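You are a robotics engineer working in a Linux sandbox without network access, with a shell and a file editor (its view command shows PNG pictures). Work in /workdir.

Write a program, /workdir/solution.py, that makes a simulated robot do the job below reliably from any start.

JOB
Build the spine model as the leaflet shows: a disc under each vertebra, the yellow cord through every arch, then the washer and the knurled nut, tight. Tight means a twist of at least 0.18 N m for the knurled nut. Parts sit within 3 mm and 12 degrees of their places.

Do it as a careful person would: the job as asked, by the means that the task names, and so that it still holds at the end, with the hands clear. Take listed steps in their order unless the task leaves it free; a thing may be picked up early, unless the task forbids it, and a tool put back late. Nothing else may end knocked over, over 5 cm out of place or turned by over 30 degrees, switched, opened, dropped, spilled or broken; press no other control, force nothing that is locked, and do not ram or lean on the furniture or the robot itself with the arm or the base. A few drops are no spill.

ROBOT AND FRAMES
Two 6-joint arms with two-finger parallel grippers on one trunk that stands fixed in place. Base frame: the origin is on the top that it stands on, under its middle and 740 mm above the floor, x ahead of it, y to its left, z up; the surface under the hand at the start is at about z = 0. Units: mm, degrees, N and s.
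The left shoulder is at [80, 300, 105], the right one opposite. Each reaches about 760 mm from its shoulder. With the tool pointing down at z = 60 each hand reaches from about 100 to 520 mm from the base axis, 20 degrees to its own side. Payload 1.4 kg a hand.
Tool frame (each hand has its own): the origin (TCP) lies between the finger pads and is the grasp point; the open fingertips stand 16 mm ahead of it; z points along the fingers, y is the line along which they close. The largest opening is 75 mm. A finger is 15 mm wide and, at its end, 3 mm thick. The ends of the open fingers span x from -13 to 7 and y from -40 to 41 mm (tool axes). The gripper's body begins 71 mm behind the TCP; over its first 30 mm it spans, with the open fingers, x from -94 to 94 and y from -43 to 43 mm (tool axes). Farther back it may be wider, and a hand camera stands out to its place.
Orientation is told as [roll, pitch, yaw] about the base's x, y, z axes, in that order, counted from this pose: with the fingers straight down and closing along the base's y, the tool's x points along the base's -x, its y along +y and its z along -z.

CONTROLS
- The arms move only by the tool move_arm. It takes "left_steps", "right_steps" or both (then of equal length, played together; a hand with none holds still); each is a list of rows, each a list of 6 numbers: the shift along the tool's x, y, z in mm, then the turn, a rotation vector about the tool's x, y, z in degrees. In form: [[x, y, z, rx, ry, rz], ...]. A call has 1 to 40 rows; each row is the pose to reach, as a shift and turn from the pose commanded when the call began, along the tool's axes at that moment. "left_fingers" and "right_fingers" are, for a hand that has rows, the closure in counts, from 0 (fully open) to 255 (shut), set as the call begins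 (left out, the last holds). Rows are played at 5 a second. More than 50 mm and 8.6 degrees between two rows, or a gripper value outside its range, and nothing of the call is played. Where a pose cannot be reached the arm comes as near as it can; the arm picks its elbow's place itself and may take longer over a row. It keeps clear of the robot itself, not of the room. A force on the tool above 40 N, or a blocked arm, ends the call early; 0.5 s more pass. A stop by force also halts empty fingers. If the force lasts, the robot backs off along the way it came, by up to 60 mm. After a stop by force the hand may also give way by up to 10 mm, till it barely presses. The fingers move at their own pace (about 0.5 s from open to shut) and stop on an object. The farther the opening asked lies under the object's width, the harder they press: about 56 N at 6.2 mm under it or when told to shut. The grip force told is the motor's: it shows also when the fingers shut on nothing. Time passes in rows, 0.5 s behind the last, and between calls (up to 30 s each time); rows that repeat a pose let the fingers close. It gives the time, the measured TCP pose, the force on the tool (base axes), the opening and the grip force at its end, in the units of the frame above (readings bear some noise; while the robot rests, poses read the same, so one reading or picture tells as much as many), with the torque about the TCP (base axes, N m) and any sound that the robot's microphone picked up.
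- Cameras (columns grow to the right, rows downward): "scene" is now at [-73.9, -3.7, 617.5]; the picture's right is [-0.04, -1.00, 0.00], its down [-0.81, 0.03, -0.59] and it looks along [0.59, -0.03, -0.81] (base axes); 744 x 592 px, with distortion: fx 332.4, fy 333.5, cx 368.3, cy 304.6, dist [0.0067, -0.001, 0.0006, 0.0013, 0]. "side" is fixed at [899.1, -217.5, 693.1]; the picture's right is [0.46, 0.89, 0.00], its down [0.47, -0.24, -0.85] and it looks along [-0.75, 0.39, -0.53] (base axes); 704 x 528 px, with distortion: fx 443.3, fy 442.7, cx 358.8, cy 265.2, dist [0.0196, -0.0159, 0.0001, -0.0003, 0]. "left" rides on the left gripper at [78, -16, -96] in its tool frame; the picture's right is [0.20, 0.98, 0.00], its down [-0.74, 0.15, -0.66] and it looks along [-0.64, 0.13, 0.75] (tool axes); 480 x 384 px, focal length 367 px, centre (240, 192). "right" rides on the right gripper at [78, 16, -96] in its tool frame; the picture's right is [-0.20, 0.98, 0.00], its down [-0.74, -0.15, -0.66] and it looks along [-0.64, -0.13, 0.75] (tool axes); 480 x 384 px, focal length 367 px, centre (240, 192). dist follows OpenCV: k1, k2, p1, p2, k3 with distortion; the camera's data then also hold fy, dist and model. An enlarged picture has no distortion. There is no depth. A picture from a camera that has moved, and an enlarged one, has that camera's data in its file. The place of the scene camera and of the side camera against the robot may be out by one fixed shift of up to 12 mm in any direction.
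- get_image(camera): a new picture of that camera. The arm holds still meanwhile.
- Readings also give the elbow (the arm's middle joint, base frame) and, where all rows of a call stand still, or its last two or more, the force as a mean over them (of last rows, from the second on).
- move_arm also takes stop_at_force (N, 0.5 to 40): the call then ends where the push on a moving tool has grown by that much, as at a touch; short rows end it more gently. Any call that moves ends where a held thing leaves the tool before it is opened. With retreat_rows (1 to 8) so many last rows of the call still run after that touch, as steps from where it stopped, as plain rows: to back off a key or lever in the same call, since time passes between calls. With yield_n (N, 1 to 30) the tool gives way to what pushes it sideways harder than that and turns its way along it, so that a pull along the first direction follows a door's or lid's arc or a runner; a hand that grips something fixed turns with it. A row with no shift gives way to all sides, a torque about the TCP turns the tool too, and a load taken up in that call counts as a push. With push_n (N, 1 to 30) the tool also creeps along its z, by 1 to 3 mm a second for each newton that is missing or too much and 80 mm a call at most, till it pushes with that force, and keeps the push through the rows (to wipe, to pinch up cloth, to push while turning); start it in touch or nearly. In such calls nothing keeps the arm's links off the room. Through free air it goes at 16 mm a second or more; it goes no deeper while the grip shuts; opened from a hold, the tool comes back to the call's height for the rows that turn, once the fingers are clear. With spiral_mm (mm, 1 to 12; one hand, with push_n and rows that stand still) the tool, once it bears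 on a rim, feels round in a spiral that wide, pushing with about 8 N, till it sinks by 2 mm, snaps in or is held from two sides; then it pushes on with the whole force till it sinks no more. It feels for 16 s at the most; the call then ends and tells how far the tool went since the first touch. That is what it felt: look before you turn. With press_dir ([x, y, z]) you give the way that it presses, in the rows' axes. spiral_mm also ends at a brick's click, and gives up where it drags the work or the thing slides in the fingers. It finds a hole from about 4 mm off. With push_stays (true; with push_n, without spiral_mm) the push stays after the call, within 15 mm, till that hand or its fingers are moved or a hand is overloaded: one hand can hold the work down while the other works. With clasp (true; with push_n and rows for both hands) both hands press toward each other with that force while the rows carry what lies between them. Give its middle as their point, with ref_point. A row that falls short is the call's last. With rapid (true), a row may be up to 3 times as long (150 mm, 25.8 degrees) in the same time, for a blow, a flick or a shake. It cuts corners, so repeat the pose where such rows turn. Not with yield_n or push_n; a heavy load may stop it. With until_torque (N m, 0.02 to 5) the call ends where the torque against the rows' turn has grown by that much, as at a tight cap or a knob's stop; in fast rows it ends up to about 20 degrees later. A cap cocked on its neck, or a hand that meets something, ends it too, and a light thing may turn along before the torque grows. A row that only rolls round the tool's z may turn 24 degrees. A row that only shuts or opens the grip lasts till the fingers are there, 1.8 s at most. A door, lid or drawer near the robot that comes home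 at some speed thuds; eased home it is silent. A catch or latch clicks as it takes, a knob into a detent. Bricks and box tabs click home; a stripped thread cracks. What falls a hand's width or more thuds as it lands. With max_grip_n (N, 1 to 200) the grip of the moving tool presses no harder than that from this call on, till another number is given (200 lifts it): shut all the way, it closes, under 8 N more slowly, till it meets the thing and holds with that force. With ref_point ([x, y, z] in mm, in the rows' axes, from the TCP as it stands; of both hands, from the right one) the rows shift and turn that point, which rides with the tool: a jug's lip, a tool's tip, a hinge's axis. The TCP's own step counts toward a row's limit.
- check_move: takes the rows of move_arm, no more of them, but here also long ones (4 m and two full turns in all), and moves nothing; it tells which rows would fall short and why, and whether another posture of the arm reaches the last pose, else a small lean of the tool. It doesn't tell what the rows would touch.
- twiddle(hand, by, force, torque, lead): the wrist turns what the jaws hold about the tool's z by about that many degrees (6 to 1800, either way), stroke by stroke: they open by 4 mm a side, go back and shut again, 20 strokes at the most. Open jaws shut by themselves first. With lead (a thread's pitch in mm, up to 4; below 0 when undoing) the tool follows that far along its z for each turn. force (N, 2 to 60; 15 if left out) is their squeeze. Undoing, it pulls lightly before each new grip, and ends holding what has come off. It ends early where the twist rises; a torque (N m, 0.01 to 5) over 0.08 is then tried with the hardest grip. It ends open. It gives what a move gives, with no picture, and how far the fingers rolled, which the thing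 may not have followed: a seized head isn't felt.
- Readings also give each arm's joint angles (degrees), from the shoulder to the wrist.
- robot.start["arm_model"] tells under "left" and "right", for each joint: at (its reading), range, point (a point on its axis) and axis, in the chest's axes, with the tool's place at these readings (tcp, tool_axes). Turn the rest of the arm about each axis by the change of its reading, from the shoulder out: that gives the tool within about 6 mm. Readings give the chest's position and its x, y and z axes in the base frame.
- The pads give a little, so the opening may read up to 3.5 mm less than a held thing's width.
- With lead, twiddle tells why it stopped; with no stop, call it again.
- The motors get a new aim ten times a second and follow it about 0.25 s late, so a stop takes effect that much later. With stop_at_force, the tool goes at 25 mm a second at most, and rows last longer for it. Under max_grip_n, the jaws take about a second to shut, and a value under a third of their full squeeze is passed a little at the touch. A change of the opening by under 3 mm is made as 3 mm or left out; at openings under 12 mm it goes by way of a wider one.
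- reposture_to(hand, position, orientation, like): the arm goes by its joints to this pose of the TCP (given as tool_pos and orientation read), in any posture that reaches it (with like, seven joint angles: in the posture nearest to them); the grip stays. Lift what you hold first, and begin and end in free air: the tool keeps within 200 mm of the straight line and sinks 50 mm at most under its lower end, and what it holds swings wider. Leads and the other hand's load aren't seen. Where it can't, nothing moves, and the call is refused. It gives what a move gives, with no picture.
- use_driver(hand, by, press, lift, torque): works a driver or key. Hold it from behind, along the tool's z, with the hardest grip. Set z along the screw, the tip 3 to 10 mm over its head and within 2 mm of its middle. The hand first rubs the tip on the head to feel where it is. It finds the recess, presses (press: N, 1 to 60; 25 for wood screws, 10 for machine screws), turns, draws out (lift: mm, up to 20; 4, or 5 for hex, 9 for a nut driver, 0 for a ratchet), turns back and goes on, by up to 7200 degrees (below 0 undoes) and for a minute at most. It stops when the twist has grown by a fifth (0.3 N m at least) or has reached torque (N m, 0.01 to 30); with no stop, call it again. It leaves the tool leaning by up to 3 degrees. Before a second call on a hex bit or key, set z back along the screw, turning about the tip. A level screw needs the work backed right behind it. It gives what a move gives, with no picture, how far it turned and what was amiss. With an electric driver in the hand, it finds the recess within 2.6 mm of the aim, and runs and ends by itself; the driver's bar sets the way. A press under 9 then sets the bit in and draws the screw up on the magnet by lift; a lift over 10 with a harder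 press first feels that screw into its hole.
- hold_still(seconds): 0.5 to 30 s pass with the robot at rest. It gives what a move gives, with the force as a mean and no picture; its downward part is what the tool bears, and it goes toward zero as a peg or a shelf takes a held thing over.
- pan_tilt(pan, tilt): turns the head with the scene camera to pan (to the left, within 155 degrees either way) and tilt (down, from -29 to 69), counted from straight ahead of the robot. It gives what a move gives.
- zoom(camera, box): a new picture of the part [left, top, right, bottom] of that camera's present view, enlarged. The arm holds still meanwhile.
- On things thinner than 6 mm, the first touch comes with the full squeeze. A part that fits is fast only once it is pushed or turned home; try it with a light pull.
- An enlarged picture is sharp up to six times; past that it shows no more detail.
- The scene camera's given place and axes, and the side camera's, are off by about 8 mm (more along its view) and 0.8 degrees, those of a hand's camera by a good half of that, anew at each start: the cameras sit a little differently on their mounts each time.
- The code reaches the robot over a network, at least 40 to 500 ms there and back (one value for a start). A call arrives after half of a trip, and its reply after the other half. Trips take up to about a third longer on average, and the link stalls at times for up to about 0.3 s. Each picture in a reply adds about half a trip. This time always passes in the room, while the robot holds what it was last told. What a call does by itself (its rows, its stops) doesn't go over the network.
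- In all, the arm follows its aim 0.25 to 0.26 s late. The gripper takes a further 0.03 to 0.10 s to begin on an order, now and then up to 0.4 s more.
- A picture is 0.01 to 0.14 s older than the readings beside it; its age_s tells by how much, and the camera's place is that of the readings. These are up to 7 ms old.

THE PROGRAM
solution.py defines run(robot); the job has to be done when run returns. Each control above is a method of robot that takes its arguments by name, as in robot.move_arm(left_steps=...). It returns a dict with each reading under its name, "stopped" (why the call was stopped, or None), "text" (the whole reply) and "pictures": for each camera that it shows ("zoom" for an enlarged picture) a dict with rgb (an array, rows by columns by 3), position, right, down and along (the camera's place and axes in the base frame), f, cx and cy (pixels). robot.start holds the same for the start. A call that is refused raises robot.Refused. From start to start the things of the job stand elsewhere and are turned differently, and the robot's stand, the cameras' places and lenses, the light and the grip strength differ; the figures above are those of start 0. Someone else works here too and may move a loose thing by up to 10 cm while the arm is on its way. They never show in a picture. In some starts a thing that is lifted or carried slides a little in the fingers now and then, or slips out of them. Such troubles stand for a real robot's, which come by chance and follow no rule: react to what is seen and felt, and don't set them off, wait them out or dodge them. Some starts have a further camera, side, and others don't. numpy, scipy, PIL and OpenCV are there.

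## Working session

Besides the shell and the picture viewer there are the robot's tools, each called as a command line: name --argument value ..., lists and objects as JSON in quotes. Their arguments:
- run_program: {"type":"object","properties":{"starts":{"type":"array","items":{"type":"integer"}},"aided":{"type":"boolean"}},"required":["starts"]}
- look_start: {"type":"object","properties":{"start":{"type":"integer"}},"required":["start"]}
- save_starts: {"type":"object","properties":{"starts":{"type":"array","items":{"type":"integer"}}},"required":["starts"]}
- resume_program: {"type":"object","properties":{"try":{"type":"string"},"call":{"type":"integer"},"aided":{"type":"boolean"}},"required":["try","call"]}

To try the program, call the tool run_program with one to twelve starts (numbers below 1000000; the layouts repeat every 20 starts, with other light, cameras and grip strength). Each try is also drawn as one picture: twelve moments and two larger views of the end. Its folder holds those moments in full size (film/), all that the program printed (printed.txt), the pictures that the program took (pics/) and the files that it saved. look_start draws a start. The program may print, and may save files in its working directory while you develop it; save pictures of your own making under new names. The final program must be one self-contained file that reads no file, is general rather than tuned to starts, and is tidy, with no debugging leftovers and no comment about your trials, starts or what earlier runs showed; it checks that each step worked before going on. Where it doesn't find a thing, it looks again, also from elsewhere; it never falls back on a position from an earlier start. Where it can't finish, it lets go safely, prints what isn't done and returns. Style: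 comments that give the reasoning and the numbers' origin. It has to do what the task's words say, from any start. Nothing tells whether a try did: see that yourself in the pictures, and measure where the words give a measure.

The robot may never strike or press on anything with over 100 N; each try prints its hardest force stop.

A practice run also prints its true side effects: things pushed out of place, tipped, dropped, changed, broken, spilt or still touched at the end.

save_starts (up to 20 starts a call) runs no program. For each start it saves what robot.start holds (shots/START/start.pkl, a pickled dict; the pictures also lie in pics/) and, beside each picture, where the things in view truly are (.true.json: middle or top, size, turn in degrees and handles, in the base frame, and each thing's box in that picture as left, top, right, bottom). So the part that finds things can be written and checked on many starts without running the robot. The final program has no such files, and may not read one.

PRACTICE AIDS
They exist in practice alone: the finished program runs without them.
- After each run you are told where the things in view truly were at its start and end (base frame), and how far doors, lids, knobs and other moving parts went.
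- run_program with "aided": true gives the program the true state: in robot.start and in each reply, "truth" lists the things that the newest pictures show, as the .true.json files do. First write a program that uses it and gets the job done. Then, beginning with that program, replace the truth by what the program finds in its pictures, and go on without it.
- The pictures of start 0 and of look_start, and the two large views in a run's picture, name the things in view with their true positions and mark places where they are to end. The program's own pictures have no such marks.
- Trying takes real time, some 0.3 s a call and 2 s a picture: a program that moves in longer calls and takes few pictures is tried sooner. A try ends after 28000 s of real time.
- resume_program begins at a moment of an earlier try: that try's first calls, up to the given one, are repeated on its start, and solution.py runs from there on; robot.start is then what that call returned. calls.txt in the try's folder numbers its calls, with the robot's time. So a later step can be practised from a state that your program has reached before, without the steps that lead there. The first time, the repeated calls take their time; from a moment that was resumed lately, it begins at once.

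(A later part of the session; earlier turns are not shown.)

```bash
cd /workdir; ./o 032_start5 | grep -v -e checkpoint -e arrived -e lower | sed -e 's/  */ /g' | cut -c1-130
```

```text
[13 15s] mat 0.74 [281.05 1.33 9.93] 1.70 [ 176.23 -66.65 -10. 0. -329. 0. ]
[14 15s] base 0.65 [268.96 1.21 15.92] cord [0.59 0.3 0.55 0.15]
[24 50s] no vantage 2
[30 67s] no vantage 6
[47 99s] no vantage 2
[53 116s] no vantage 6
[60 134s] cal 97 0.95 (array([-2.13, 0.88, -0.73, 1.83, -0.41, 1.81]), array([-0.83, 1.67, 1.36, 0.06, 0.13, 0.25])) (array([ 2.4 
[60 134s] rod [275.19 9.68 9.91] cord [ 30.47 1.12 216.48] 2.11
[61 134s] mat 0.74 [301.75 11.32 9.96] 2.30 [ 177.06 -69.87 -10. 0. -333. 0. ]
[61 134s] fetch disc right 4.08 [ 225.54 -233.47 10.07] az -30.00 above 16.56
[64 147s] look disc 0.61 [ 217. -229.89 13.11] [-8.55 3.58 3.04] -0.87 0.00
[68 156s] gripped 37.10 41.00 22.70 [ 1.21 1.51 -0.49]
[73 170s] seen left 0.47 [ 5.61 7.42 -0.63] [-0.71 -0.52 0. ] rod 0.79 -1.41
[74 170s] seen right 0.63 [-0.19 -0.46 -2.3 ] [ 0.77 -0.34 0. ] rod 0.64 1.33
[74 170s] beside [5.51 6.64 0. ] [ 0.99 -0.39 -0. ] 10.15
[76 173s] seen left 0.53 [0.24 2.2 1.56] [-0.27 -0.3 0.01] rod 0.84 -1.03
[77 173s] seen right 0.60 [ 0.21 -0.59 -0.27] [ 0.75 -0.58 -0. ] rod 0.76 0.40
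[77 173s] beside [ 0.22 -1.1 0. ] [ 0.09 -0.35 -0. ] 8.38
[79 176s] seen left 0.55 [-1.11 1.53 1.43] [-0.4 -0.17 0. ] rod 0.84 -0.74
[80 176s] seen right 0.56 [-0.08 -0.15 -0.25] [ 0.89 -0.64 -0. ] rod 0.71 -0.32
[80 176s] beside [ 0.32 -1.1 0. ] [-0.1 -0.3 -0. ] 5.16
[82 178s] seen left 0.47 [-0.9 1.42 2.26] [-0.06 -0.5 0. ] rod 0.84 -0.47
[83 178s] seen right 0.60 [ 0.12 -0.35 0.49] [ 0.82 -0.43 -0. ] rod 0.71 0.30
[83 178s] beside [ 0.63 -0.68 0. ] [-0.06 -0.23 0. ] 1.33
[85 181s] seen left 0.60 [-1.4 1.35 2.09] [-0.21 -0.21 0. ] rod 0.86 -0.30
[86 181s] seen right 0.54 [-0.23 0.27 0.56] [ 0.89 -0.43 0. ] rod 0.77 0.52
[86 181s] beside [-1.08 0.39 0. ] [-0.65 -0.23 0. ] 7.82
[88 183s] seen left 0.46 [-1.04 1.3 0.97] [-0.45 -0.5 0. ] rod 0.84 -0.28
[89 183s] seen right 0.57 [-0.09 -0.28 -0.88] [ 0.85 -0.37 -0. ] rod 0.75 0.83
[89 183s] beside [-1.62 0.67 0. ] [-0.35 -0.14 -0. ] 2.07
[91 185s] seen left 0.48 [-1.2 1.36 1.82] [-0.25 -0.35 -0. ] rod 0.82 -0.27
[92 185s] seen right 0.63 [ 0.05 -0.3 0.36] [ 0.81 -0.37 -0. ] rod 0.74 0.08
[92 185s] beside [-0.03 -0.92 0. ] [-0.13 -0.08 -0. ] 2.14
[99 200s] seated disc 0.47 [-3.68 -0.9 1.69] [0. 0. 1.46]
[99 200s] stage purple vertebra right [ 440.35 -223.46 7.93] 172.50 -> [ 398.9 -164.93 9.96] -53.28 grip [-0.25 0.04 -0.97] 10.00
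[102 207s] look purple vertebra 0.56 [ 440.34 -220.76 7.37] [-0.01 2.7 -0.56] 0.08 0.00
[106 216s] gripped 47.60 48.67 20.80 [-0.63 0.11 -0.89]
[113 234s] fetch purple vertebra right 1.33 [ 399.17 -164.21 9.96] az 20.00 above 17.17
[117 243s] look purple vertebra 0.66 [ 396.97 -160.67 7.11] [-2.2 3.55 -2.85] 0.70 0.00
[121 251s] gripped 46.50 47.72 22.30 [ 0.25 0.78 -0.03]
[126 262s] seen left 0.47 [2.15 4.97 0.3 ] [ 0.95 2.72 -2.1 ] rod 0.87 0.44
[127 262s] seen right 0.59 [-2.27 -1.33 -0.23] [-1.46 -2.56 2.08] rod 0.85 1.89
[127 262s] beside [3.14 2.6 0. ] [ 1.54 -2.06 0.95] 13.23
[129 266s] seen left 0.50 [-0.3 4.72 0.61] [1.04 0.29 0.59] rod 0.87 0.14
[130 266s] seen right 0.55 [-2.06 -1. -0.42] [-0.46 -1.63 0.46] rod 0.85 0.15
[130 266s] beside [ 0.38 -0.94 0. ] [-0.38 0.07 -0.75] 8.87
[132 270s] seen left 0.48 [0.19 4.03 0.81] [ 0.99 0.28 -0.37] rod 0.88 0.10
[133 270s] seen right 0.59 [-2.32 -1.23 0.2 ] [-0.76 -1.41 0.78] rod 0.83 0.36
[133 270s] beside [-0.87 0.11 0. ] [-0.64 0.35 -0.76] 5.29
[135 272s] seen left 0.47 [0.95 3.09 0.57] [ 0.73 0.79 -0.51] rod 0.86 0.03
[136 272s] seen right 0.61 [-1.65 -1.25 0.04] [-0.5 -1.66 0.41] rod 0.81 0.44
[136 272s] beside [-0.4 0.71 0. ] [-0.53 -0.07 -0.66] 3.53
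[138 275s] seen left 0.49 [0.43 3.15 0.52] [0.59 0.47 0.21] rod 0.87 -0.02
[139 275s] seen right 0.57 [-1.68 -1.25 -0.13] [-0.36 -1.66 -0.04] rod 0.80 0.31
[139 275s] beside [-0.43 0.68 0. ] [-0.44 -0.14 -0.89] 3.55
[141 278s] seen left 0.48 [0.66 3.17 0.66] [ 0.49 -0.07 -0.11] rod 0.86 -0.03
[142 278s] seen right 0.62 [-1.57 -1.29 0.07] [-0.03 -1.28 0.06] rod 0.82 0.38
[142 278s] beside [-0.48 0.62 0. ] [-0.54 0.1 -0.82] 2.30
[149 293s] seated purple vertebra 0.58 [-2.9 2.88 0.67] [0. 0. 1.24]
[149 293s] fetch disc left 3.70 [223. 127.55 10.1 ] az -80.00 above 16.56
[152 299s] look disc 0.67 [222.76 129.18 12.81] [-0.24 1.63 2.71] -1.56 0.00
[156 308s] gripped 37.10 41.00 21.10 [-1.79 -1.01 -0.82]
[161 320s] seen right 0.67 [ 5.3 -8.75 -2.89] [ 0.02 -0.32 0. ] rod 0.66 -1.17
[162 320s] seen left 0.65 [-0.15 0.69 -1.6 ] [-0.52 -0.02 -0. ] rod 0.57 -0.47
[162 320s] beside [ 9.37 -7.14 0. ] [ 0.02 0.13 -0. ] 10.88
[164 322s] seen right 0.67 [-2.24 -2.19 -1.4 ] [ 0.39 -0.38 0. ] rod 0.73 -0.74
[165 322s] seen left 0.62 [-0.18 0.06 0.35] [-0.59 0.06 0. ] rod 0.79 0.29
[165 322s] beside [ 0.09 -1.32 0. ] [ 0.39 -0.07 -0. ] 8.78
[167 325s] seen right 0.67 [-2.54 -1.86 -1.96] [ 0.46 -0.41 -0. ] rod 0.72 -0.52
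[168 325s] seen left 0.62 [-0.18 0.22 -0.25] [-0.58 0.16 0. ] rod 0.83 -0.24
[168 325s] beside [0.96 0.89 0. ] [ 0.3 0.15 -0. ] 6.10
[170 327s] seen right 0.66 [-2.13 -2. -1.66] [ 0.45 -0.53 0. ] rod 0.71 -0.34
[171 327s] seen left 0.65 [-0.19 0.16 0. ] [-0.6 0.29 0. ] rod 0.83 0.36
[171 327s] beside [1.6 0.66 0. ] [ 0.3 0.19 -0. ] 4.58
[173 330s] seen right 0.65 [-1.68 -2.25 -1.95] [ 0.44 -0.42 0. ] rod 0.67 -0.23
[174 330s] seen left 0.62 [-0.2 0.19 -0.28] [-0.55 0.27 -0. ] rod 0.83 0.23
[174 330s] beside [-0.28 -0.53 0. ] [ 0.54 0.34 -0. ] 2.41
[181 344s] seated disc 0.63 [-2.4 0.37 2.39] [0. 0. 0.39]
[181 344s] fetch blue vertebra left 2.69 [327.85 136.9 9.91] az -10.00 above 16.76
[184 349s] look blue vertebra 0.73 [329.44 134.62 10.17] [ 1.58 -2.28 0.26] 0.05 0.00
[188 357s] gripped 46.50 47.70 21.20 [0.03 0.08 0.36]
[193 369s] seen right 0.60 [-1.7 -4.88 -3.51] [-1.1 2.11 1.27] rod 0.94 -1.48
[194 369s] seen left 0.73 [ 0.48 0.29 -0.56] [ 1.5 -1.67 -1.67] rod 0.73 -0.99
[194 369s] beside [ 0.51 -0.75 0. ] [-0.67 -2.01 -0.42] 14.71
[196 372s] seen right 0.61 [-2.16 -2.66 -3.79] [-0.93 0.94 1.64] rod 0.94 -0.87
[197 372s] seen left 0.74 [ 0.56 0.1 -0.65] [ 0.93 -1.77 -2.26] rod 0.87 -0.02
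[197 372s] beside [-0.4 0.5 0. ] [-0.6 -0.89 -0.49] 6.97
[199 375s] seen right 0.61 [-1.96 -3.78 -2.77] [-0.82 0.25 0.69] rod 0.95 -0.58
[200 375s] seen left 0.73 [0.79 0.24 0.53] [ 0.81 -1.78 -2.11] rod 0.85 -0.21
[200 375s] beside [-0.21 0.31 0. ] [-0.52 -0.91 -0.11] 6.57
[207 390s] seated blue vertebra 0.51 [ 0.33 -1. 1.71] [ 0. 0. -3.98]
[207 390s] fetch disc right 3.57 [ 292.81 -222.94 9.96] az -20.00 above 16.56
[210 398s] look disc 0.63 [ 289.8 -219.02 10.13] [-3.01 3.92 0.17] 1.15 0.00
[214 406s] gripped 37.10 41.00 21.20 [ 2.19 0.61 -0.73]
[220 425s] seen left 0.55 [ 3.12 5.76 -0.84] [-3.18 1.98 -0.02] rod 0.85 -1.19
[221 425s] seen right 0.64 [-0.2 -0.27 -2.38] [ 1.61 -0.31 0. ] rod 0.80 1.54
[221 425s] beside [1.89 8.82 0. ] [ 2.9 -3.19 -0. ] 7.65
[223 428s] seen left 0.70 [-0.91 1.69 1.32] [-0.42 -0.94 0. ] rod 0.85 -0.95
[224 428s] seen right 0.73 [ 0.06 -0.21 -0.11] [ 1.14 -0.15 0. ] rod 0.69 0.50
[224 428s] beside [-0.56 0.36 0. ] [-0.11 0.22 -0. ] 9.59
[226 430s] seen left 0.59 [-0.97 1.61 1.5 ] [-0.74 -0.86 0. ] rod 0.83 -0.70
[227 430s] seen right 0.71 [ 0.3 -0.59 0.15] [ 1.28 -0.01 -0. ] rod 0.74 0.71
[227 430s] beside [-1.84 -0.73 0. ] [-0.03 0.14 -0. ] 4.80
[229 433s] seen left 0.60 [-1.17 1.68 1.72] [-0.39 -0.68 0. ] rod 0.82 -0.52
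[230 433s] seen right 0.72 [ 0.42 -0.71 0.13] [ 1.1 -0.03 0. ] rod 0.71 0.47
[230 433s] beside [0.36 0.26 0. ] [-0.15 0.33 -0. ] 3.29
[237 447s] seated disc 0.56 [-2.75 -1.32 0.96] [ 0. 0. -0.42]
[237 447s] fetch green vertebra left 1.31 [ 213.97 -134.7 9.94] az -25.00 above 21.26
[241 458s] look green vertebra 0.68 [ 211.69 -137.96 13.6 ] [-2.28 -3.26 3.65] 1.81 0.00
[245 467s] gripped 44.40 45.15 21.10 [ 1.09 -0.38 -3.17]
[250 481s] seen right 0.56 [-1.94 -4.47 -3.46] [-1.78 2.22 1.67] rod 0.88 -0.25
[251 481s] seen left 0.70 [-1.15 0.53 -0.43] [ 1.96 -0.89 -2.28] rod 0.60 -0.26
[251 481s] beside [2.31 1.64 0. ] [ 0.03 -1.29 -0.9 ] 17.66
[253 485s] seen right 0.61 [-0.95 -4.27 -3.09] [-1.78 1.15 1.15] rod 0.89 -0.16
[254 485s] seen left 0.59 [-0.73 0.44 0.06] [ 1.5 -1.43 -2.56] rod 0.75 0.35
[254 485s] beside [-0.49 0.9 0. ] [ 0.04 -0.46 -0.02] 9.22
[256 488s] seen right 0.62 [-1.46 -3.34 -3.05] [-1.21 1.18 0.72] rod 0.90 -0.14
[257 488s] seen left 0.68 [-0.11 0.17 -0.08] [ 1.27 -1.55 -2.03] rod 0.79 0.47
[257 488s] beside [-0.39 0.37 0. ] [-0.34 -0.79 0.27] 3.99
[264 502s] seated green vertebra 0.62 [-1.71 -0.78 1.62] [ 0. 0. -0.58]
[264 502s] fetch disc left 3.53 [324.42 237.42 9.94] az -30.00 above 16.56
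[267 508s] look disc 0.75 [322.58 237.71 10.79] [-1.84 0.28 0.84] 1.58 0.00
[271 517s] gripped 37.10 41.00 22.80 [-0.35 -1.4 -1.03]
[276 528s] seen right 0.75 [ 3.79 -6.98 -3.63] [ 0.85 -0.23 -0. ] rod 0.66 0.38
[277 528s] seen left 0.61 [-0.27 0.51 -1.72] [-0.47 0.03 -0. ] rod 0.61 0.41
[277 528s] beside [ 6.48 -4. 0. ] [-0.86 -0.11 0. ] 13.36
[279 531s] seen right 0.78 [-1.65 -2.61 -1.57] [ 0.42 -0.31 -0. ] rod 0.77 0.19
[280 531s] seen left 0.61 [-0.01 0.29 0.38] [-0.68 0.06 0. ] rod 0.84 0.43
[280 531s] beside [0.42 0.6 0. ] [-0.94 -0.33 -0. ] 8.51
[282 533s] seen right 0.77 [-2.18 -2.01 -2.96] [ 0.51 -0.47 0. ] rod 0.72 0.10
[283 533s] seen left 0.59 [-0.18 0.4 -0.91] [-0.69 0.16 -0. ] rod 0.80 0.43
[283 533s] beside [-0.38 -1.04 0. ] [-0.79 -0.24 -0. ] 5.04
[285 535s] seen right 0.77 [-1.71 -2.68 -1.36] [ 0.41 -0.51 0. ] rod 0.71 0.01
[286 535s] seen left 0.59 [-0.04 0.15 0.75] [-0.65 0.03 0. ] rod 0.80 -0.32
[286 535s] beside [-0.89 -1.46 0. ] [-0.46 -0.26 0. ] 3.50
[288 538s] seen right 0.76 [-2.14 -2.12 -2.13] [ 0.38 -0.36 -0. ] rod 0.73 0.03
[289 538s] seen left 0.60 [-0.12 0.17 0.13] [-0.65 -0.03 0. ] rod 0.83 0.01
[289 538s] beside [0.65 0.07 0. ] [-0.32 -0.26 -0. ] 4.36
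[296 552s] seated disc 0.66 [-2.59 0.95 2.22] [ 0. 0. -0.12]
[296 552s] fetch orange vertebra right 0.45 [199.4 219.61 10.26] az 20.00 above 16.76
[300 564s] look orange vertebra 0.79 [198.07 220.29 12.39] [-1.33 0.68 2.13] -0.04 0.00
[302 567s] TROUBLE the right arm stopped: right hand out of reach, approached as far as the arm can
[311 577s] base 0.60 [-8.75 -0.14 -0.01] 0.00
[311 577s] stage orange vertebra left [198.07 220.29 12.39] -6.04 -> [203.39 217.54 9.96] 40.13 grip [-0.21 0. -0.98] 0.00
[314 588s] look orange vertebra 0.74 [197.55 219.49 13.09] [-0.52 -0.8 0.7 ] -0.06 0.00
[318 596s] gripped 44.40 45.20 20.10 [-0.56 0.03 -0.56]
[325 611s] fetch orange vertebra left 4.01 [204.3 217.23 9.96] az -15.00 above 16.76
[328 616s] look orange vertebra 0.79 [205.55 217.72 12.89] [1.25 0.49 2.93] -0.59 0.00
[333 627s] gripped 43.00 44.68 21.50 [-0.2 -0.07 -0.03]
[338 641s] seen right 0.57 [-0.76 -5. -3.26] [-0.51 1.98 1.55] rod 0.44 1.34
[339 641s] seen left 0.75 [ 1.09 -0.39 -0.18] [ 1.22 -1.47 -0.74] rod 0.85 -1.32
[339 641s] beside [ 0.4 -4.94 0. ] [-1.52 -1.81 -1.18] 10.69
[341 644s] seen right 0.64 [-1.7 -4.47 -3.48] [-1.91 0.21 0.44] rod 0.45 4.50
[342 644s] seen left 0.69 [ 2.4 -1.37 0.23] [ 2. -0.4 -0.2] rod 0.86 -0.86
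[342 644s] beside [-3.01 0.27 0. ] [ 0.35 0.65 -0.55] 9.30
[344 647s] seen right 0.60 [-0.72 -5.18 -3.67] [-2.29 0.62 -0.53] rod 0.45 1.58
[345 647s] seen left 0.71 [ 1.82 -0.77 0.01] [ 2.51 -0.86 0.11] rod 0.85 -1.05
[345 647s] beside [3.35 0.85 0. ] [ 0.43 0.98 -0.31] 5.21
[347 650s] seen right 0.61 [-1.42 -4.3 -3.63] [-1.58 1.18 0.62] rod 0.40 5.30
[348 650s] seen left 0.67 [ 3.47 -1.34 0.12] [ 1.64 -0.67 -0.34] rod 0.80 -0.09
[348 650s] beside [-3.93 0.39 0. ] [ 0.35 0.43 -0.44] 4.10
[350 653s] seen right 0.63 [-0.46 -3.8 -3.5 ] [-1.51 0.54 -0.79] rod 0.41 1.61
[351 653s] seen left 0.72 [ 2.24 -0.44 -0.3 ] [ 1.37 -1.02 0.07] rod 0.78 -0.75
[351 653s] beside [1.9 0.94 0. ] [0.27 0.24 0.26] 3.18
[353 655s] seen right 0.63 [-1.51 -3.93 -3.14] [-1.66 0.43 0.6 ] rod 0.42 1.67
[354 655s] seen left 0.76 [ 1.84 -0.51 0.39] [ 1.56 -1.06 -0.39] rod 0.82 0.16
[354 655s] beside [0.67 1.3 0. ] [ 0.3 0.41 -0.33] 3.74
[356 658s] seen right 0.61 [-1.57 -4.5 -3.44] [-1.94 0.45 0.03] rod 0.45 4.68
[357 658s] seen left 0.71 [ 3.6 -0.9 -0.13] [ 2.02 -0.52 0.83] rod 0.86 -0.13
[357 658s] beside [-3.88 -0.43 0. ] [ 0.7 0.86 -0.77] 4.93
[358 661s] TROUBLE the orange vertebra does not come over the rod
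[367 675s] base 0.60 [ 0.18 -1.33 0. ] -0.50
[371 692s] seen right 0.61 [-1.57 -6.06 -3.45] [-2.31 0.96 1.23] rod 0.45 1.62
[372 692s] seen left 0.71 [ 0.24 -0.79 0.12] [ 1.39 -0.77 -2.11] rod 0.82 -0.96
[372 692s] beside [-2.86 -1.96 0. ] [ 0.58 -0.51 -0.13] 14.18
[374 695s] seen right 0.63 [-0.87 -5.48 -3.85] [-1.64 0.6 0.39] rod 0.48 1.70
[375 695s] seen left 0.67 [ 1.92 -0.51 -0.59] [ 2.13 -1.25 -1.31] rod 0.84 -0.76
[375 695s] beside [-0.02 1.41 0. ] [-0.18 -0.39 -0.21] 8.13
[377 698s] seen right 0.65 [-1.59 -3.35 -3.29] [-1.16 1. -0.06] rod 0.45 1.77
[378 698s] seen left 0.74 [ 1.06 -1.25 0.61] [ 0.39 -1.45 -0.72] rod 0.83 -0.01
[378 698s] beside [-0.06 -0.22 0. ] [ 0.82 -1.07 0.19] 5.68
[380 704s] TROUBLE the orange vertebra catches on its way down
[389 718s] base 0.61 [ 0.02 -1.87 0. ] 0.00
[395 736s] fetch orange vertebra left 3.28 [295.95 175.69 10. ] az -15.00 above 16.76
[398 740s] look orange vertebra 0.79 [297.3 177.92 11.23] [1.35 2.24 1.23] -0.59 0.00
[402 749s] gripped 43.40 44.68 21.40 [-0.34 -0.53 -0.5 ]
[407 763s] TROUBLE the orange vertebra does not sit right in the fingers
[416 777s] base 0.60 [-0.18 -1.92 0. ] -0.50
[420 795s] TROUBLE the orange vertebra does not sit right in the fingers
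[429 809s] base 0.61 [ 0. -1.86 0. ] 0.00
[435 828s] fetch orange vertebra left 3.39 [302.56 217.25 9.96] az -15.00 above 16.76
[438 831s] look orange vertebra 0.78 [302.33 218.96 11.06] [-0.23 1.72 1.09] 0.92 0.00
[442 840s] gripped 43.40 44.68 20.70 [-0.15 -1.38 -0.38]
[447 854s] seen right 0.63 [-2.36 -4.72 -4.61] [-0.65 4.24 1.48] rod 0.44 7.38
[448 854s] seen left 0.66 [ 0.76 -2.24 -0.04] [ 0.6 -0.56 -0.69] rod 0.90 0.37
[448 854s] beside [-8.69 -0.2 0. ] [-0.79 -4.33 -1.06] 12.63
[450 858s] seen right 0.60 [ 3.94 -4.46 -3.55] [-0.4 0.61 1.17] rod 0.44 4.86
[451 858s] seen left 0.58 [ 4.88 -1.39 -0.54] [ 1.05 -1.49 -1.44] rod 0.72 -0.13
[451 858s] beside [1.05 1.44 0. ] [-0.61 -0.73 -0.55] 7.37
[453 861s] seen right 0.62 [-1.07 -3.02 -3.22] [-0.74 0.58 -0.21] rod 0.42 1.88
[454 861s] seen left 0.64 [ 2.53 -0.72 -0.14] [ 0.82 -1.6 0.02] rod 0.81 0.48
[454 861s] beside [ 3.36 -0.2 0. ] [-0.38 -0.75 -0.36] 4.60
[456 864s] seen right 0.60 [-1.66 -1.93 -2.91] [ 0.04 -0.16 -1.49] rod 0.39 5.07
[457 864s] seen left 0.63 [ 4.95 -1.3 0.43] [-0.05 -1.08 0.68] rod 0.78 0.51
[457 864s] beside [-4.9 2.57 0. ] [-1.14 -0.69 0.92] 4.03
[459 867s] seen right 0.62 [-1.63 -4.13 -3.41] [-1.25 0.6 1.4 ] rod 0.43 1.82
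[460 867s] seen left 0.64 [ 2.55 -0.57 -0.43] [ 0.99 -1.71 -1.06] rod 0.75 -0.18
[460 867s] beside [ 2.53 -3.75 0. ] [-0.05 -0.17 0.48] 8.73
[462 870s] seen right 0.63 [-1.63 -3.03 -3. ] [0.09 0.32 1.09] rod 0.34 1.78
[463 870s] seen left 0.68 [ 2.23 -0.65 -0.02] [-0.16 -1.47 -0.45] rod 0.78 -0.05
[463 870s] beside [1.06 0.48 0. ] [-0.31 -0.67 -0.65] 2.06
[465 872s] seen right 0.64 [-1.52 -1.31 -2.41] [-0.69 -0.34 -1.44] rod 0.38 1.79
[466 872s] seen left 0.72 [ 2.4 -0.82 0.78] [ 0.54 -1.22 0.27] rod 0.79 0.52
[466 872s] beside [-0.66 0.03 0. ] [-0.32 -0.05 0.79] 3.46
[468 878s] TROUBLE the orange vertebra catches on its way down
[477 892s] base 0.61 [-0.05 -1.39 0. ] -0.50
[481 910s] seen right 0.64 [-2.68 -5.04 -6.23] [-0.49 4.87 2.01] rod 0.45 2.35
[482 910s] seen left 0.61 [ 2.39 -0.5 -3.56] [ 1.44 -0.14 -0.81] rod 0.71 -0.24
[482 910s] beside [-3.2 -0.81 0. ] [-0.86 -4.26 -1.56] 11.46
[484 913s] seen right 0.62 [-2.39 -5.72 -2.68] [-1.31 0.8 0.37] rod 0.42 2.39
[485 913s] seen left 0.67 [ 3.82 -0.54 0.15] [ 1.34 -1.57 -1.17] rod 0.64 0.23
[485 913s] beside [-0.29 0.19 0. ] [-0.1 -0.42 0.21] 9.04
[487 920s] TROUBLE the orange vertebra catches on its way down
[496 933s] base 0.61 [ 0.31 -1.37 0. ] -0.50
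[502 954s] fetch orange vertebra left 3.72 [266.75 189.19 9.96] az -20.00 above 16.76
[505 958s] look orange vertebra 0.78 [265.21 189.83 11. ] [-1.54 0.63 1.03] -0.93 0.00
[509 966s] gripped 43.40 44.28 22.20 [0.32 0.48 0.1 ]
[514 981s] seen right 0.60 [-2.07 -5.68 -3.62] [-1.99 2.01 0.71] rod 0.73 4.78
[515 981s] seen left 0.74 [ 2.29 -0.63 -0.55] [ 1.4 -0.71 -1.38] rod 0.86 -1.25
[515 981s] beside [-5.41 -0.78 0. ] [-0.08 -1.5 -0.12] 11.88
[517 984s] seen right 0.65 [-1.23 -4.52 -3.22] [-1.39 1.04 0.58] rod 0.71 3.24
[518 984s] seen left 0.73 [ 1.04 -0.72 0.3 ] [ 1.56 -1.04 -1.31] rod 0.83 -0.79
[518 984s] beside [-0.07 0.03 0. ] [-0.4 -0.61 -0.01] 8.70
[525 999s] seated orange vertebra 0.61 [4.36 0.36 1.42] [ 0. 0. -0.]
[525 999s] fetch disc left 3.03 [392.94 265.69 9.09] az -10.00 above 16.56
[528 1005s] look disc 0.76 [391.54 264.89 9.08] [-1.41 -0.8 -0.02] -0.82 0.00
[532 1013s] gripped 37.10 41.00 21.40 [-0.36 -0.16 -1. ]
[537 1024s] seen right 0.70 [ 3.49 -7.21 -3.44] [0.29 0.29 0. ] rod 0.66 4.95
[538 1024s] seen left 0.61 [-0.29 -0.18 -1.04] [-0.18 0.48 0. ] rod 0.50 -3.07
[538 1024s] beside [-0.07 -4.35 0. ] [-0.53 -0.86 0. ] 14.22
[540 1027s] seen right 0.68 [ 0.81 -3.93 -2.18] [ 0.54 -0.34 0. ] rod 0.75 3.56
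[541 1027s] seen left 0.61 [ 0.17 0.46 -0.17] [-0.46 0.4 -0. ] rod 0.72 -1.81
[541 1027s] beside [0.43 0.06 0. ] [-0.05 -0.11 0. ] 9.10
[543 1033s] TROUBLE the disc catches on its way down
[552 1046s] base 0.60 [-5.22 -0.29 0. ] 0.00
[556 1063s] seen right 0.71 [-0.39 -4.06 -1.79] [ 0.42 -0.54 0. ] rod 0.27 6.23
[557 1063s] seen left 0.59 [-0.05 -0.5 0.36] [-0.15 0.92 0. ] rod 0.56 -4.95
[557 1063s] beside [-6.52 -3.2 0. ] [ 0. 0.19 -0. ] 14.73
[559 1065s] seen right 0.74 [ 2.54 -5.72 -2.12] [ 0.48 -0.33 0. ] rod 0.26 6.74
[560 1065s] seen left 0.49 [-0.02 -0.65 0.16] [-0.09 1.11 -0. ] rod 0.67 -2.69
[560 1065s] beside [ 0.1 -0.85 0. ] [ 0.09 0.21 -0. ] 9.41
[562 1067s] seen right 0.76 [ 2.92 -6.05 -2.39] [ 0.39 -0.5 -0. ] rod 0.25 0.95
[563 1067s] seen left 0.63 [ 0.09 0.71 -0.99] [-0.56 0.25 -0. ] rod 0.71 -2.08
[563 1067s] beside [ 5.04 -3.13 0. ] [0.22 0.27 0. ] 4.44
[565 1070s] seen right 0.67 [-0.99 -2.94 -1.49] [ 0.54 -0.6 0. ] rod 0.29 7.14
[566 1070s] seen left 0.46 [-0. -0.94 1.12] [-0.19 1.19 -0. ] rod 0.75 -0.72
[566 1070s] beside [-5.24 4.14 0. ] [0.33 0.22 0. ] 6.19
[568 1072s] TROUBLE the rod is not where it was
[571 1084s] TROUBLE the left arm stopped: stopped in row 26 (left hand): the held thing left the tool; the commanded pose is now t
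[580 1093s] base 0.61 [-2.03 -3.04 -0. ] -0.50
[580 1093s] fetch disc left 3.66 [274.08 373.98 0. ] az 40.00 above 16.97
[583 1103s] look disc 0.62 [272.13 371.13 2.08] [-1.95 -2.84 2.08] 0.73 0.00
[587 1112s] gripped 39.50 41.00 22.60 [ 1.27 1.43 -0.72]
[592 1126s] seen right 0.73 [ 1.85 -4.7 -2.52] [ 1.73 -0.71 -0. ] rod 0.31 7.24
[593 1126s] seen left 0.54 [ 0.11 -0.74 0.04] [-0.16 1.11 -0. ] rod 0.64 -0.44
[593 1126s] beside [-3.27 0.53 0. ] [-1.4 -0.05 0. ] 13.16
[595 1128s] seen right 0.79 [ 2.96 -6.06 -2.91] [ 0.49 -0.35 -0. ] rod 0.31 7.28
[596 1128s] seen left 0.53 [ 0.08 -0.56 -0.22] [-0.15 1.11 -0. ] rod 0.64 -1.06
[596 1128s] beside [-0.94 -1.89 0. ] [-0.48 -0.09 0. ] 9.94
[598 1131s] seen right 0.81 [ 3.1 -6.1 -2.9] [ 0.46 -0.49 -0. ] rod 0.29 7.39
[599 1131s] seen left 0.47 [-0.01 -0.53 -0.39] [ 0.07 1.16 -0. ] rod 0.64 -0.31
[599 1131s] beside [1.54 0.64 0. ] [-0.59 0.12 0. ] 3.77
[601 1133s] seen right 0.82 [ 3.56 -6.3 -2.32] [ 0.41 -0.48 0. ] rod 0.30 7.40
[602 1133s] seen left 0.45 [ 0.2 -0.76 0.64] [-0.15 1.21 0. ] rod 0.66 0.14
[602 1133s] beside [1.02 1.59 0. ] [-0.47 0.13 0. ] 4.78
[604 1136s] seen right 0.81 [ 3.46 -6.3 -2.65] [ 0.48 -0.57 -0. ] rod 0.29 7.39
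[605 1136s] seen left 0.49 [-0.06 -0.67 -0.44] [ 0.04 1.15 -0. ] rod 0.66 0.05
[605 1136s] beside [-0.7 -0.92 0. ] [-0.53 0.4 0. ] 3.40
[607 1138s] TROUBLE the rod is not where it was
[616 1154s] base 0.61 [-2.47 -3.53 -0. ] -0.50
[622 1172s] fetch disc left 3.53 [296.86 176.18 10. ] az -60.00 above 16.56
[625 1176s] look disc 0.69 [299.46 176.72 11.84] [2.6 0.54 1.84] 1.24 0.00
[629 1185s] gripped 37.10 41.00 20.60 [-0.25 -1.23 -1.24]
[634 1198s] seen right 0.68 [ 5.14 -8.47 -3.68] [ 0.32 0.34 -0. ] rod 0.25 6.40
[635 1198s] seen left 0.53 [-0.26 -0.42 -1.37] [-0.04 0.88 0. ] rod 0.55 -4.18
[635 1198s] beside [-1.87 -6.16 0. ] [-0.44 -1.21 -0. ] 12.21
[637 1201s] TROUBLE the rod is not where it was
[646 1215s] base 0.60 [-0.59 -1.21 0. ] -0.00
[650 1232s] seen right 0.72 [ 2.74 -5.61 -1.82] [ 0.47 -0.35 0. ] rod 0.32 7.02
[651 1232s] seen left 0.53 [-0.14 -0.8 0.5 ] [-0.39 0.98 -0. ] rod 0.48 -2.90
[651 1232s] beside [-1.72 -3.06 0. ] [ 0.31 -0.09 -0. ] 17.03
[653 1234s] seen right 0.71 [ 3.29 -6.19 -2.52] [ 0.37 -0.58 0. ] rod 0.31 7.00
[654 1234s] seen left 0.50 [-0.13 -0.8 -0.03] [0.09 0.98 0. ] rod 0.67 -3.38
[654 1234s] beside [-0.32 0.06 0. ] [ 0.2 0.01 -0. ] 7.30
[657 1243s] TROUBLE the disc catches on its way down
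[666 1256s] base 0.61 [-1.01 -2.21 0. ] -0.00
[672 1274s] fetch disc left 3.64 [293.12 219.37 9.96] az -100.00 above 16.56
[675 1280s] look disc 0.72 [295.78 222.88 11.23] [2.67 3.51 1.27] 1.09 0.00
[679 1288s] gripped 39.50 41.00 21.70 [ 1.57 -2.69 -0.28]
[684 1302s] seen right 0.80 [ 0.77 -4.81 -2.54] [ 0.31 0.45 -0. ] rod 0.27 7.17
[685 1302s] seen left 0.44 [-0.13 -0.65 -0.11] [ 0.07 0.81 -0. ] rod 0.54 -2.03
[685 1302s] beside [-2.95 -1.37 0. ] [-0.74 -1.07 -0. ] 12.54
[687 1305s] TROUBLE the rod is not where it was
[696 1319s] base 0.60 [-1.14 -2.78 0. ] -0.00
[700 1336s] TROUBLE the rod is not where it was
[700 1336s] GAVE UP the rod is not where it was
[708 1360s] cpu 99.22
```

```bash
cd /workdir; ./py "sheet('runs/032_start1/shown.pkl',lambda n,t:n in (123,132,133,135,136,138,152,153,155,156) and t!='rod' ,cols=6,w=280,most=18)"; ./o 032_start1 | sed -n '49,80p' | grep -v -e checkpoint -e arrived -e lower | sed -e 's/  */ /g' | cut -c1-130
```

```text
19 shown
[168 318s] base 0.60 [-1.68 0.43 -0. ] 0.00
[168 318s] fetch disc left 3.00 [374.38 203.67 9.95] az -30.00 above 16.56
[171 329s] look disc 0.71 [373.56 204.41 9.43] [-0.82 0.73 -0.51] 1.34 0.00
[175 337s] gripped 36.90 41.00 24.30 [-1.28 -0.58 -1. ]
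[180 350s] seen right 0.44 [ 4.93 -6.8 -1.14] [ 1.17 -0.07 -0. ] rod 0.64 0.21
[181 350s] seen left 0.57 [-0.11 0.45 -1.6 ] [-1.03 -0.25 -0. ] rod 0.59 -0.54
[181 350s] beside [ 5.61 -5.4 0. ] [-0.83 -0.54 0. ] 12.92
[183 352s] seen right 0.55 [-0.63 -1.46 0.3 ] [ 0.44 -0.66 0. ] rod 0.73 0.19
[184 352s] seen left 0.53 [ 0.1 0.53 -0.26] [-0.91 -0.09 -0. ] rod 0.69 -0.00
[184 352s] beside [1.7 0.48 0. ] [-0.88 -0.27 0. ] 8.12
[186 354s] seen right 0.53 [-0.82 -1.21 0.4 ] [ 0.56 -0.71 -0.02] rod 0.69 0.10
[187 354s] seen left 0.56 [0.08 0.32 0.08] [-0.93 0.09 -0. ] rod 0.75 0.18
[187 354s] beside [-1.17 -0.31 0. ] [-0.86 -0.29 0. ] 4.92
[189 356s] seen right 0.61 [-1.18 -1.16 0.82] [ 0.62 -0.68 0. ] rod 0.71 0.08
[190 356s] seen left 0.57 [0.28 0.57 0.36] [-1. 0.08 -0. ] rod 0.74 -0.45
[190 356s] beside [-1.38 -0.55 0. ] [-0.88 -0.32 0. ] 4.84
[192 358s] seen right 0.51 [-1.02 -1.26 0. ] [ 0.64 -0.67 -0.02] rod 0.70 0.06
[193 358s] seen left 0.58 [ 0.15 0.68 -0.61] [-0.93 0.2 -0. ] rod 0.71 -0.09
[193 358s] beside [ 0.33 -0.45 0. ] [-0.83 -0.19 0. ] 3.28
[200 371s] seated disc 0.54 [-4.18 0.2 1.79] [ 0. 0. -1.69]
[200 371s] fetch purple vertebra right 1.77 [ 440.3 -232.29 9.82] az 0.00 above 16.76
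[203 377s] look purple vertebra 0.63 [ 441.98 -230.97 7.62] [ 1.68 1.32 -2.2 ] -1.08 0.00
[208 386s] gripped 48.30 49.00 23.50 [ 1.28 -0.09 1.16]
[214 405s] seen left 0.39 [-0.1 1.37 -1.8 ] [-2.24 1.6 -0.42] rod 0.65 2.28
```

View /tmp/a.png

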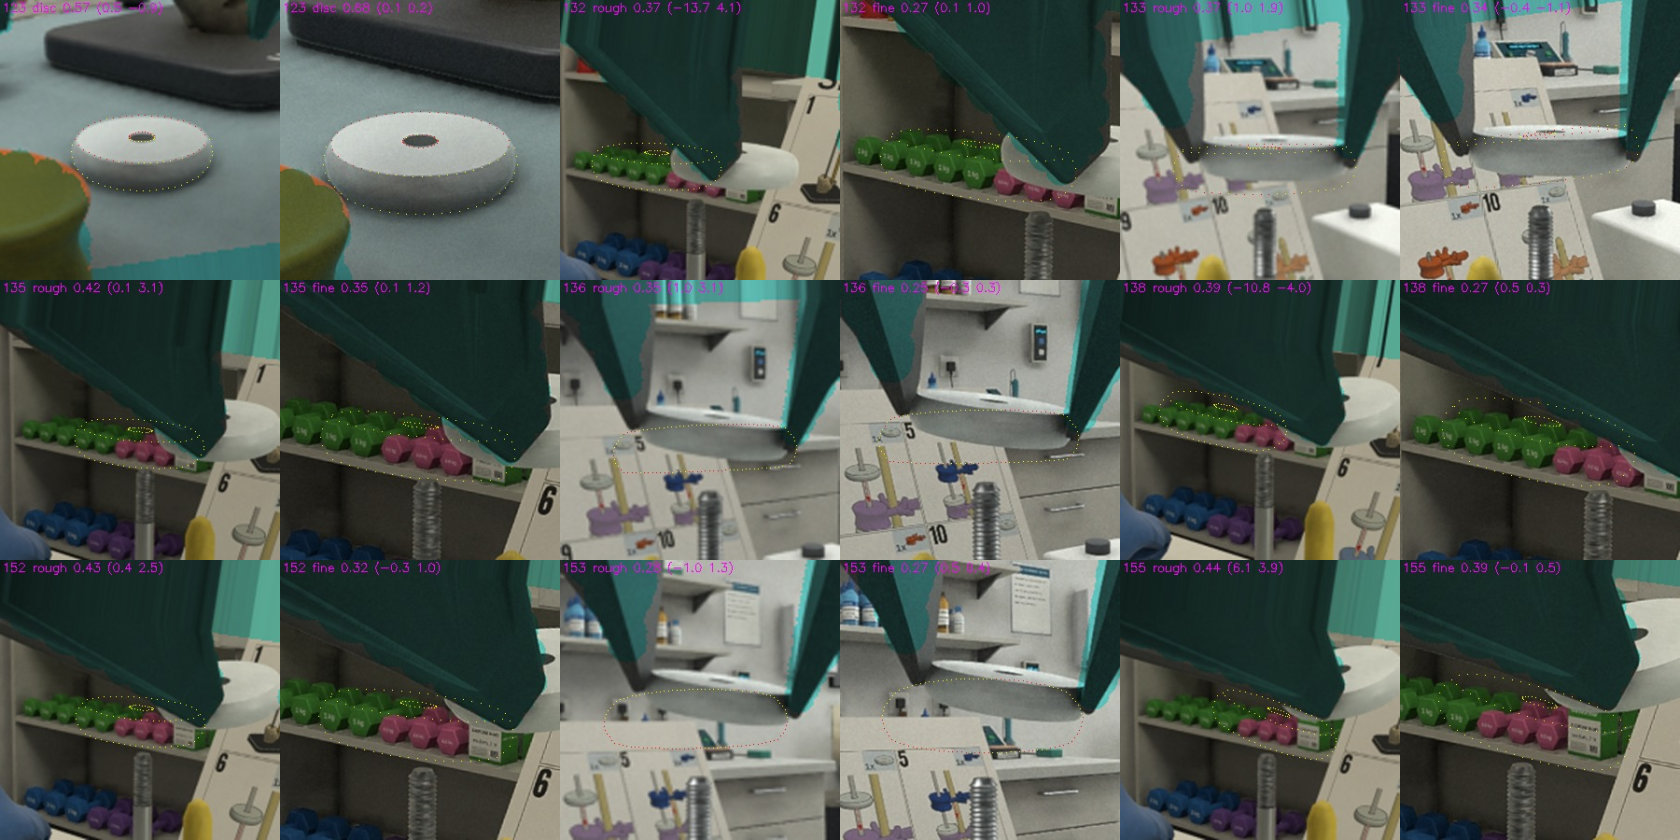

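```bash
cd /workdir; ./py "sheet('runs/032_start5/shown.pkl',lambda n,t:n in (73,91,126,161,173,193,220,250,276,338,537,592,407,420,684) and t=='fine' or n in (407,420) and t=='rough' or n in (64,152) and t=='disc',cols=6,w=300,most=18)"
```

```text
19 shown
```

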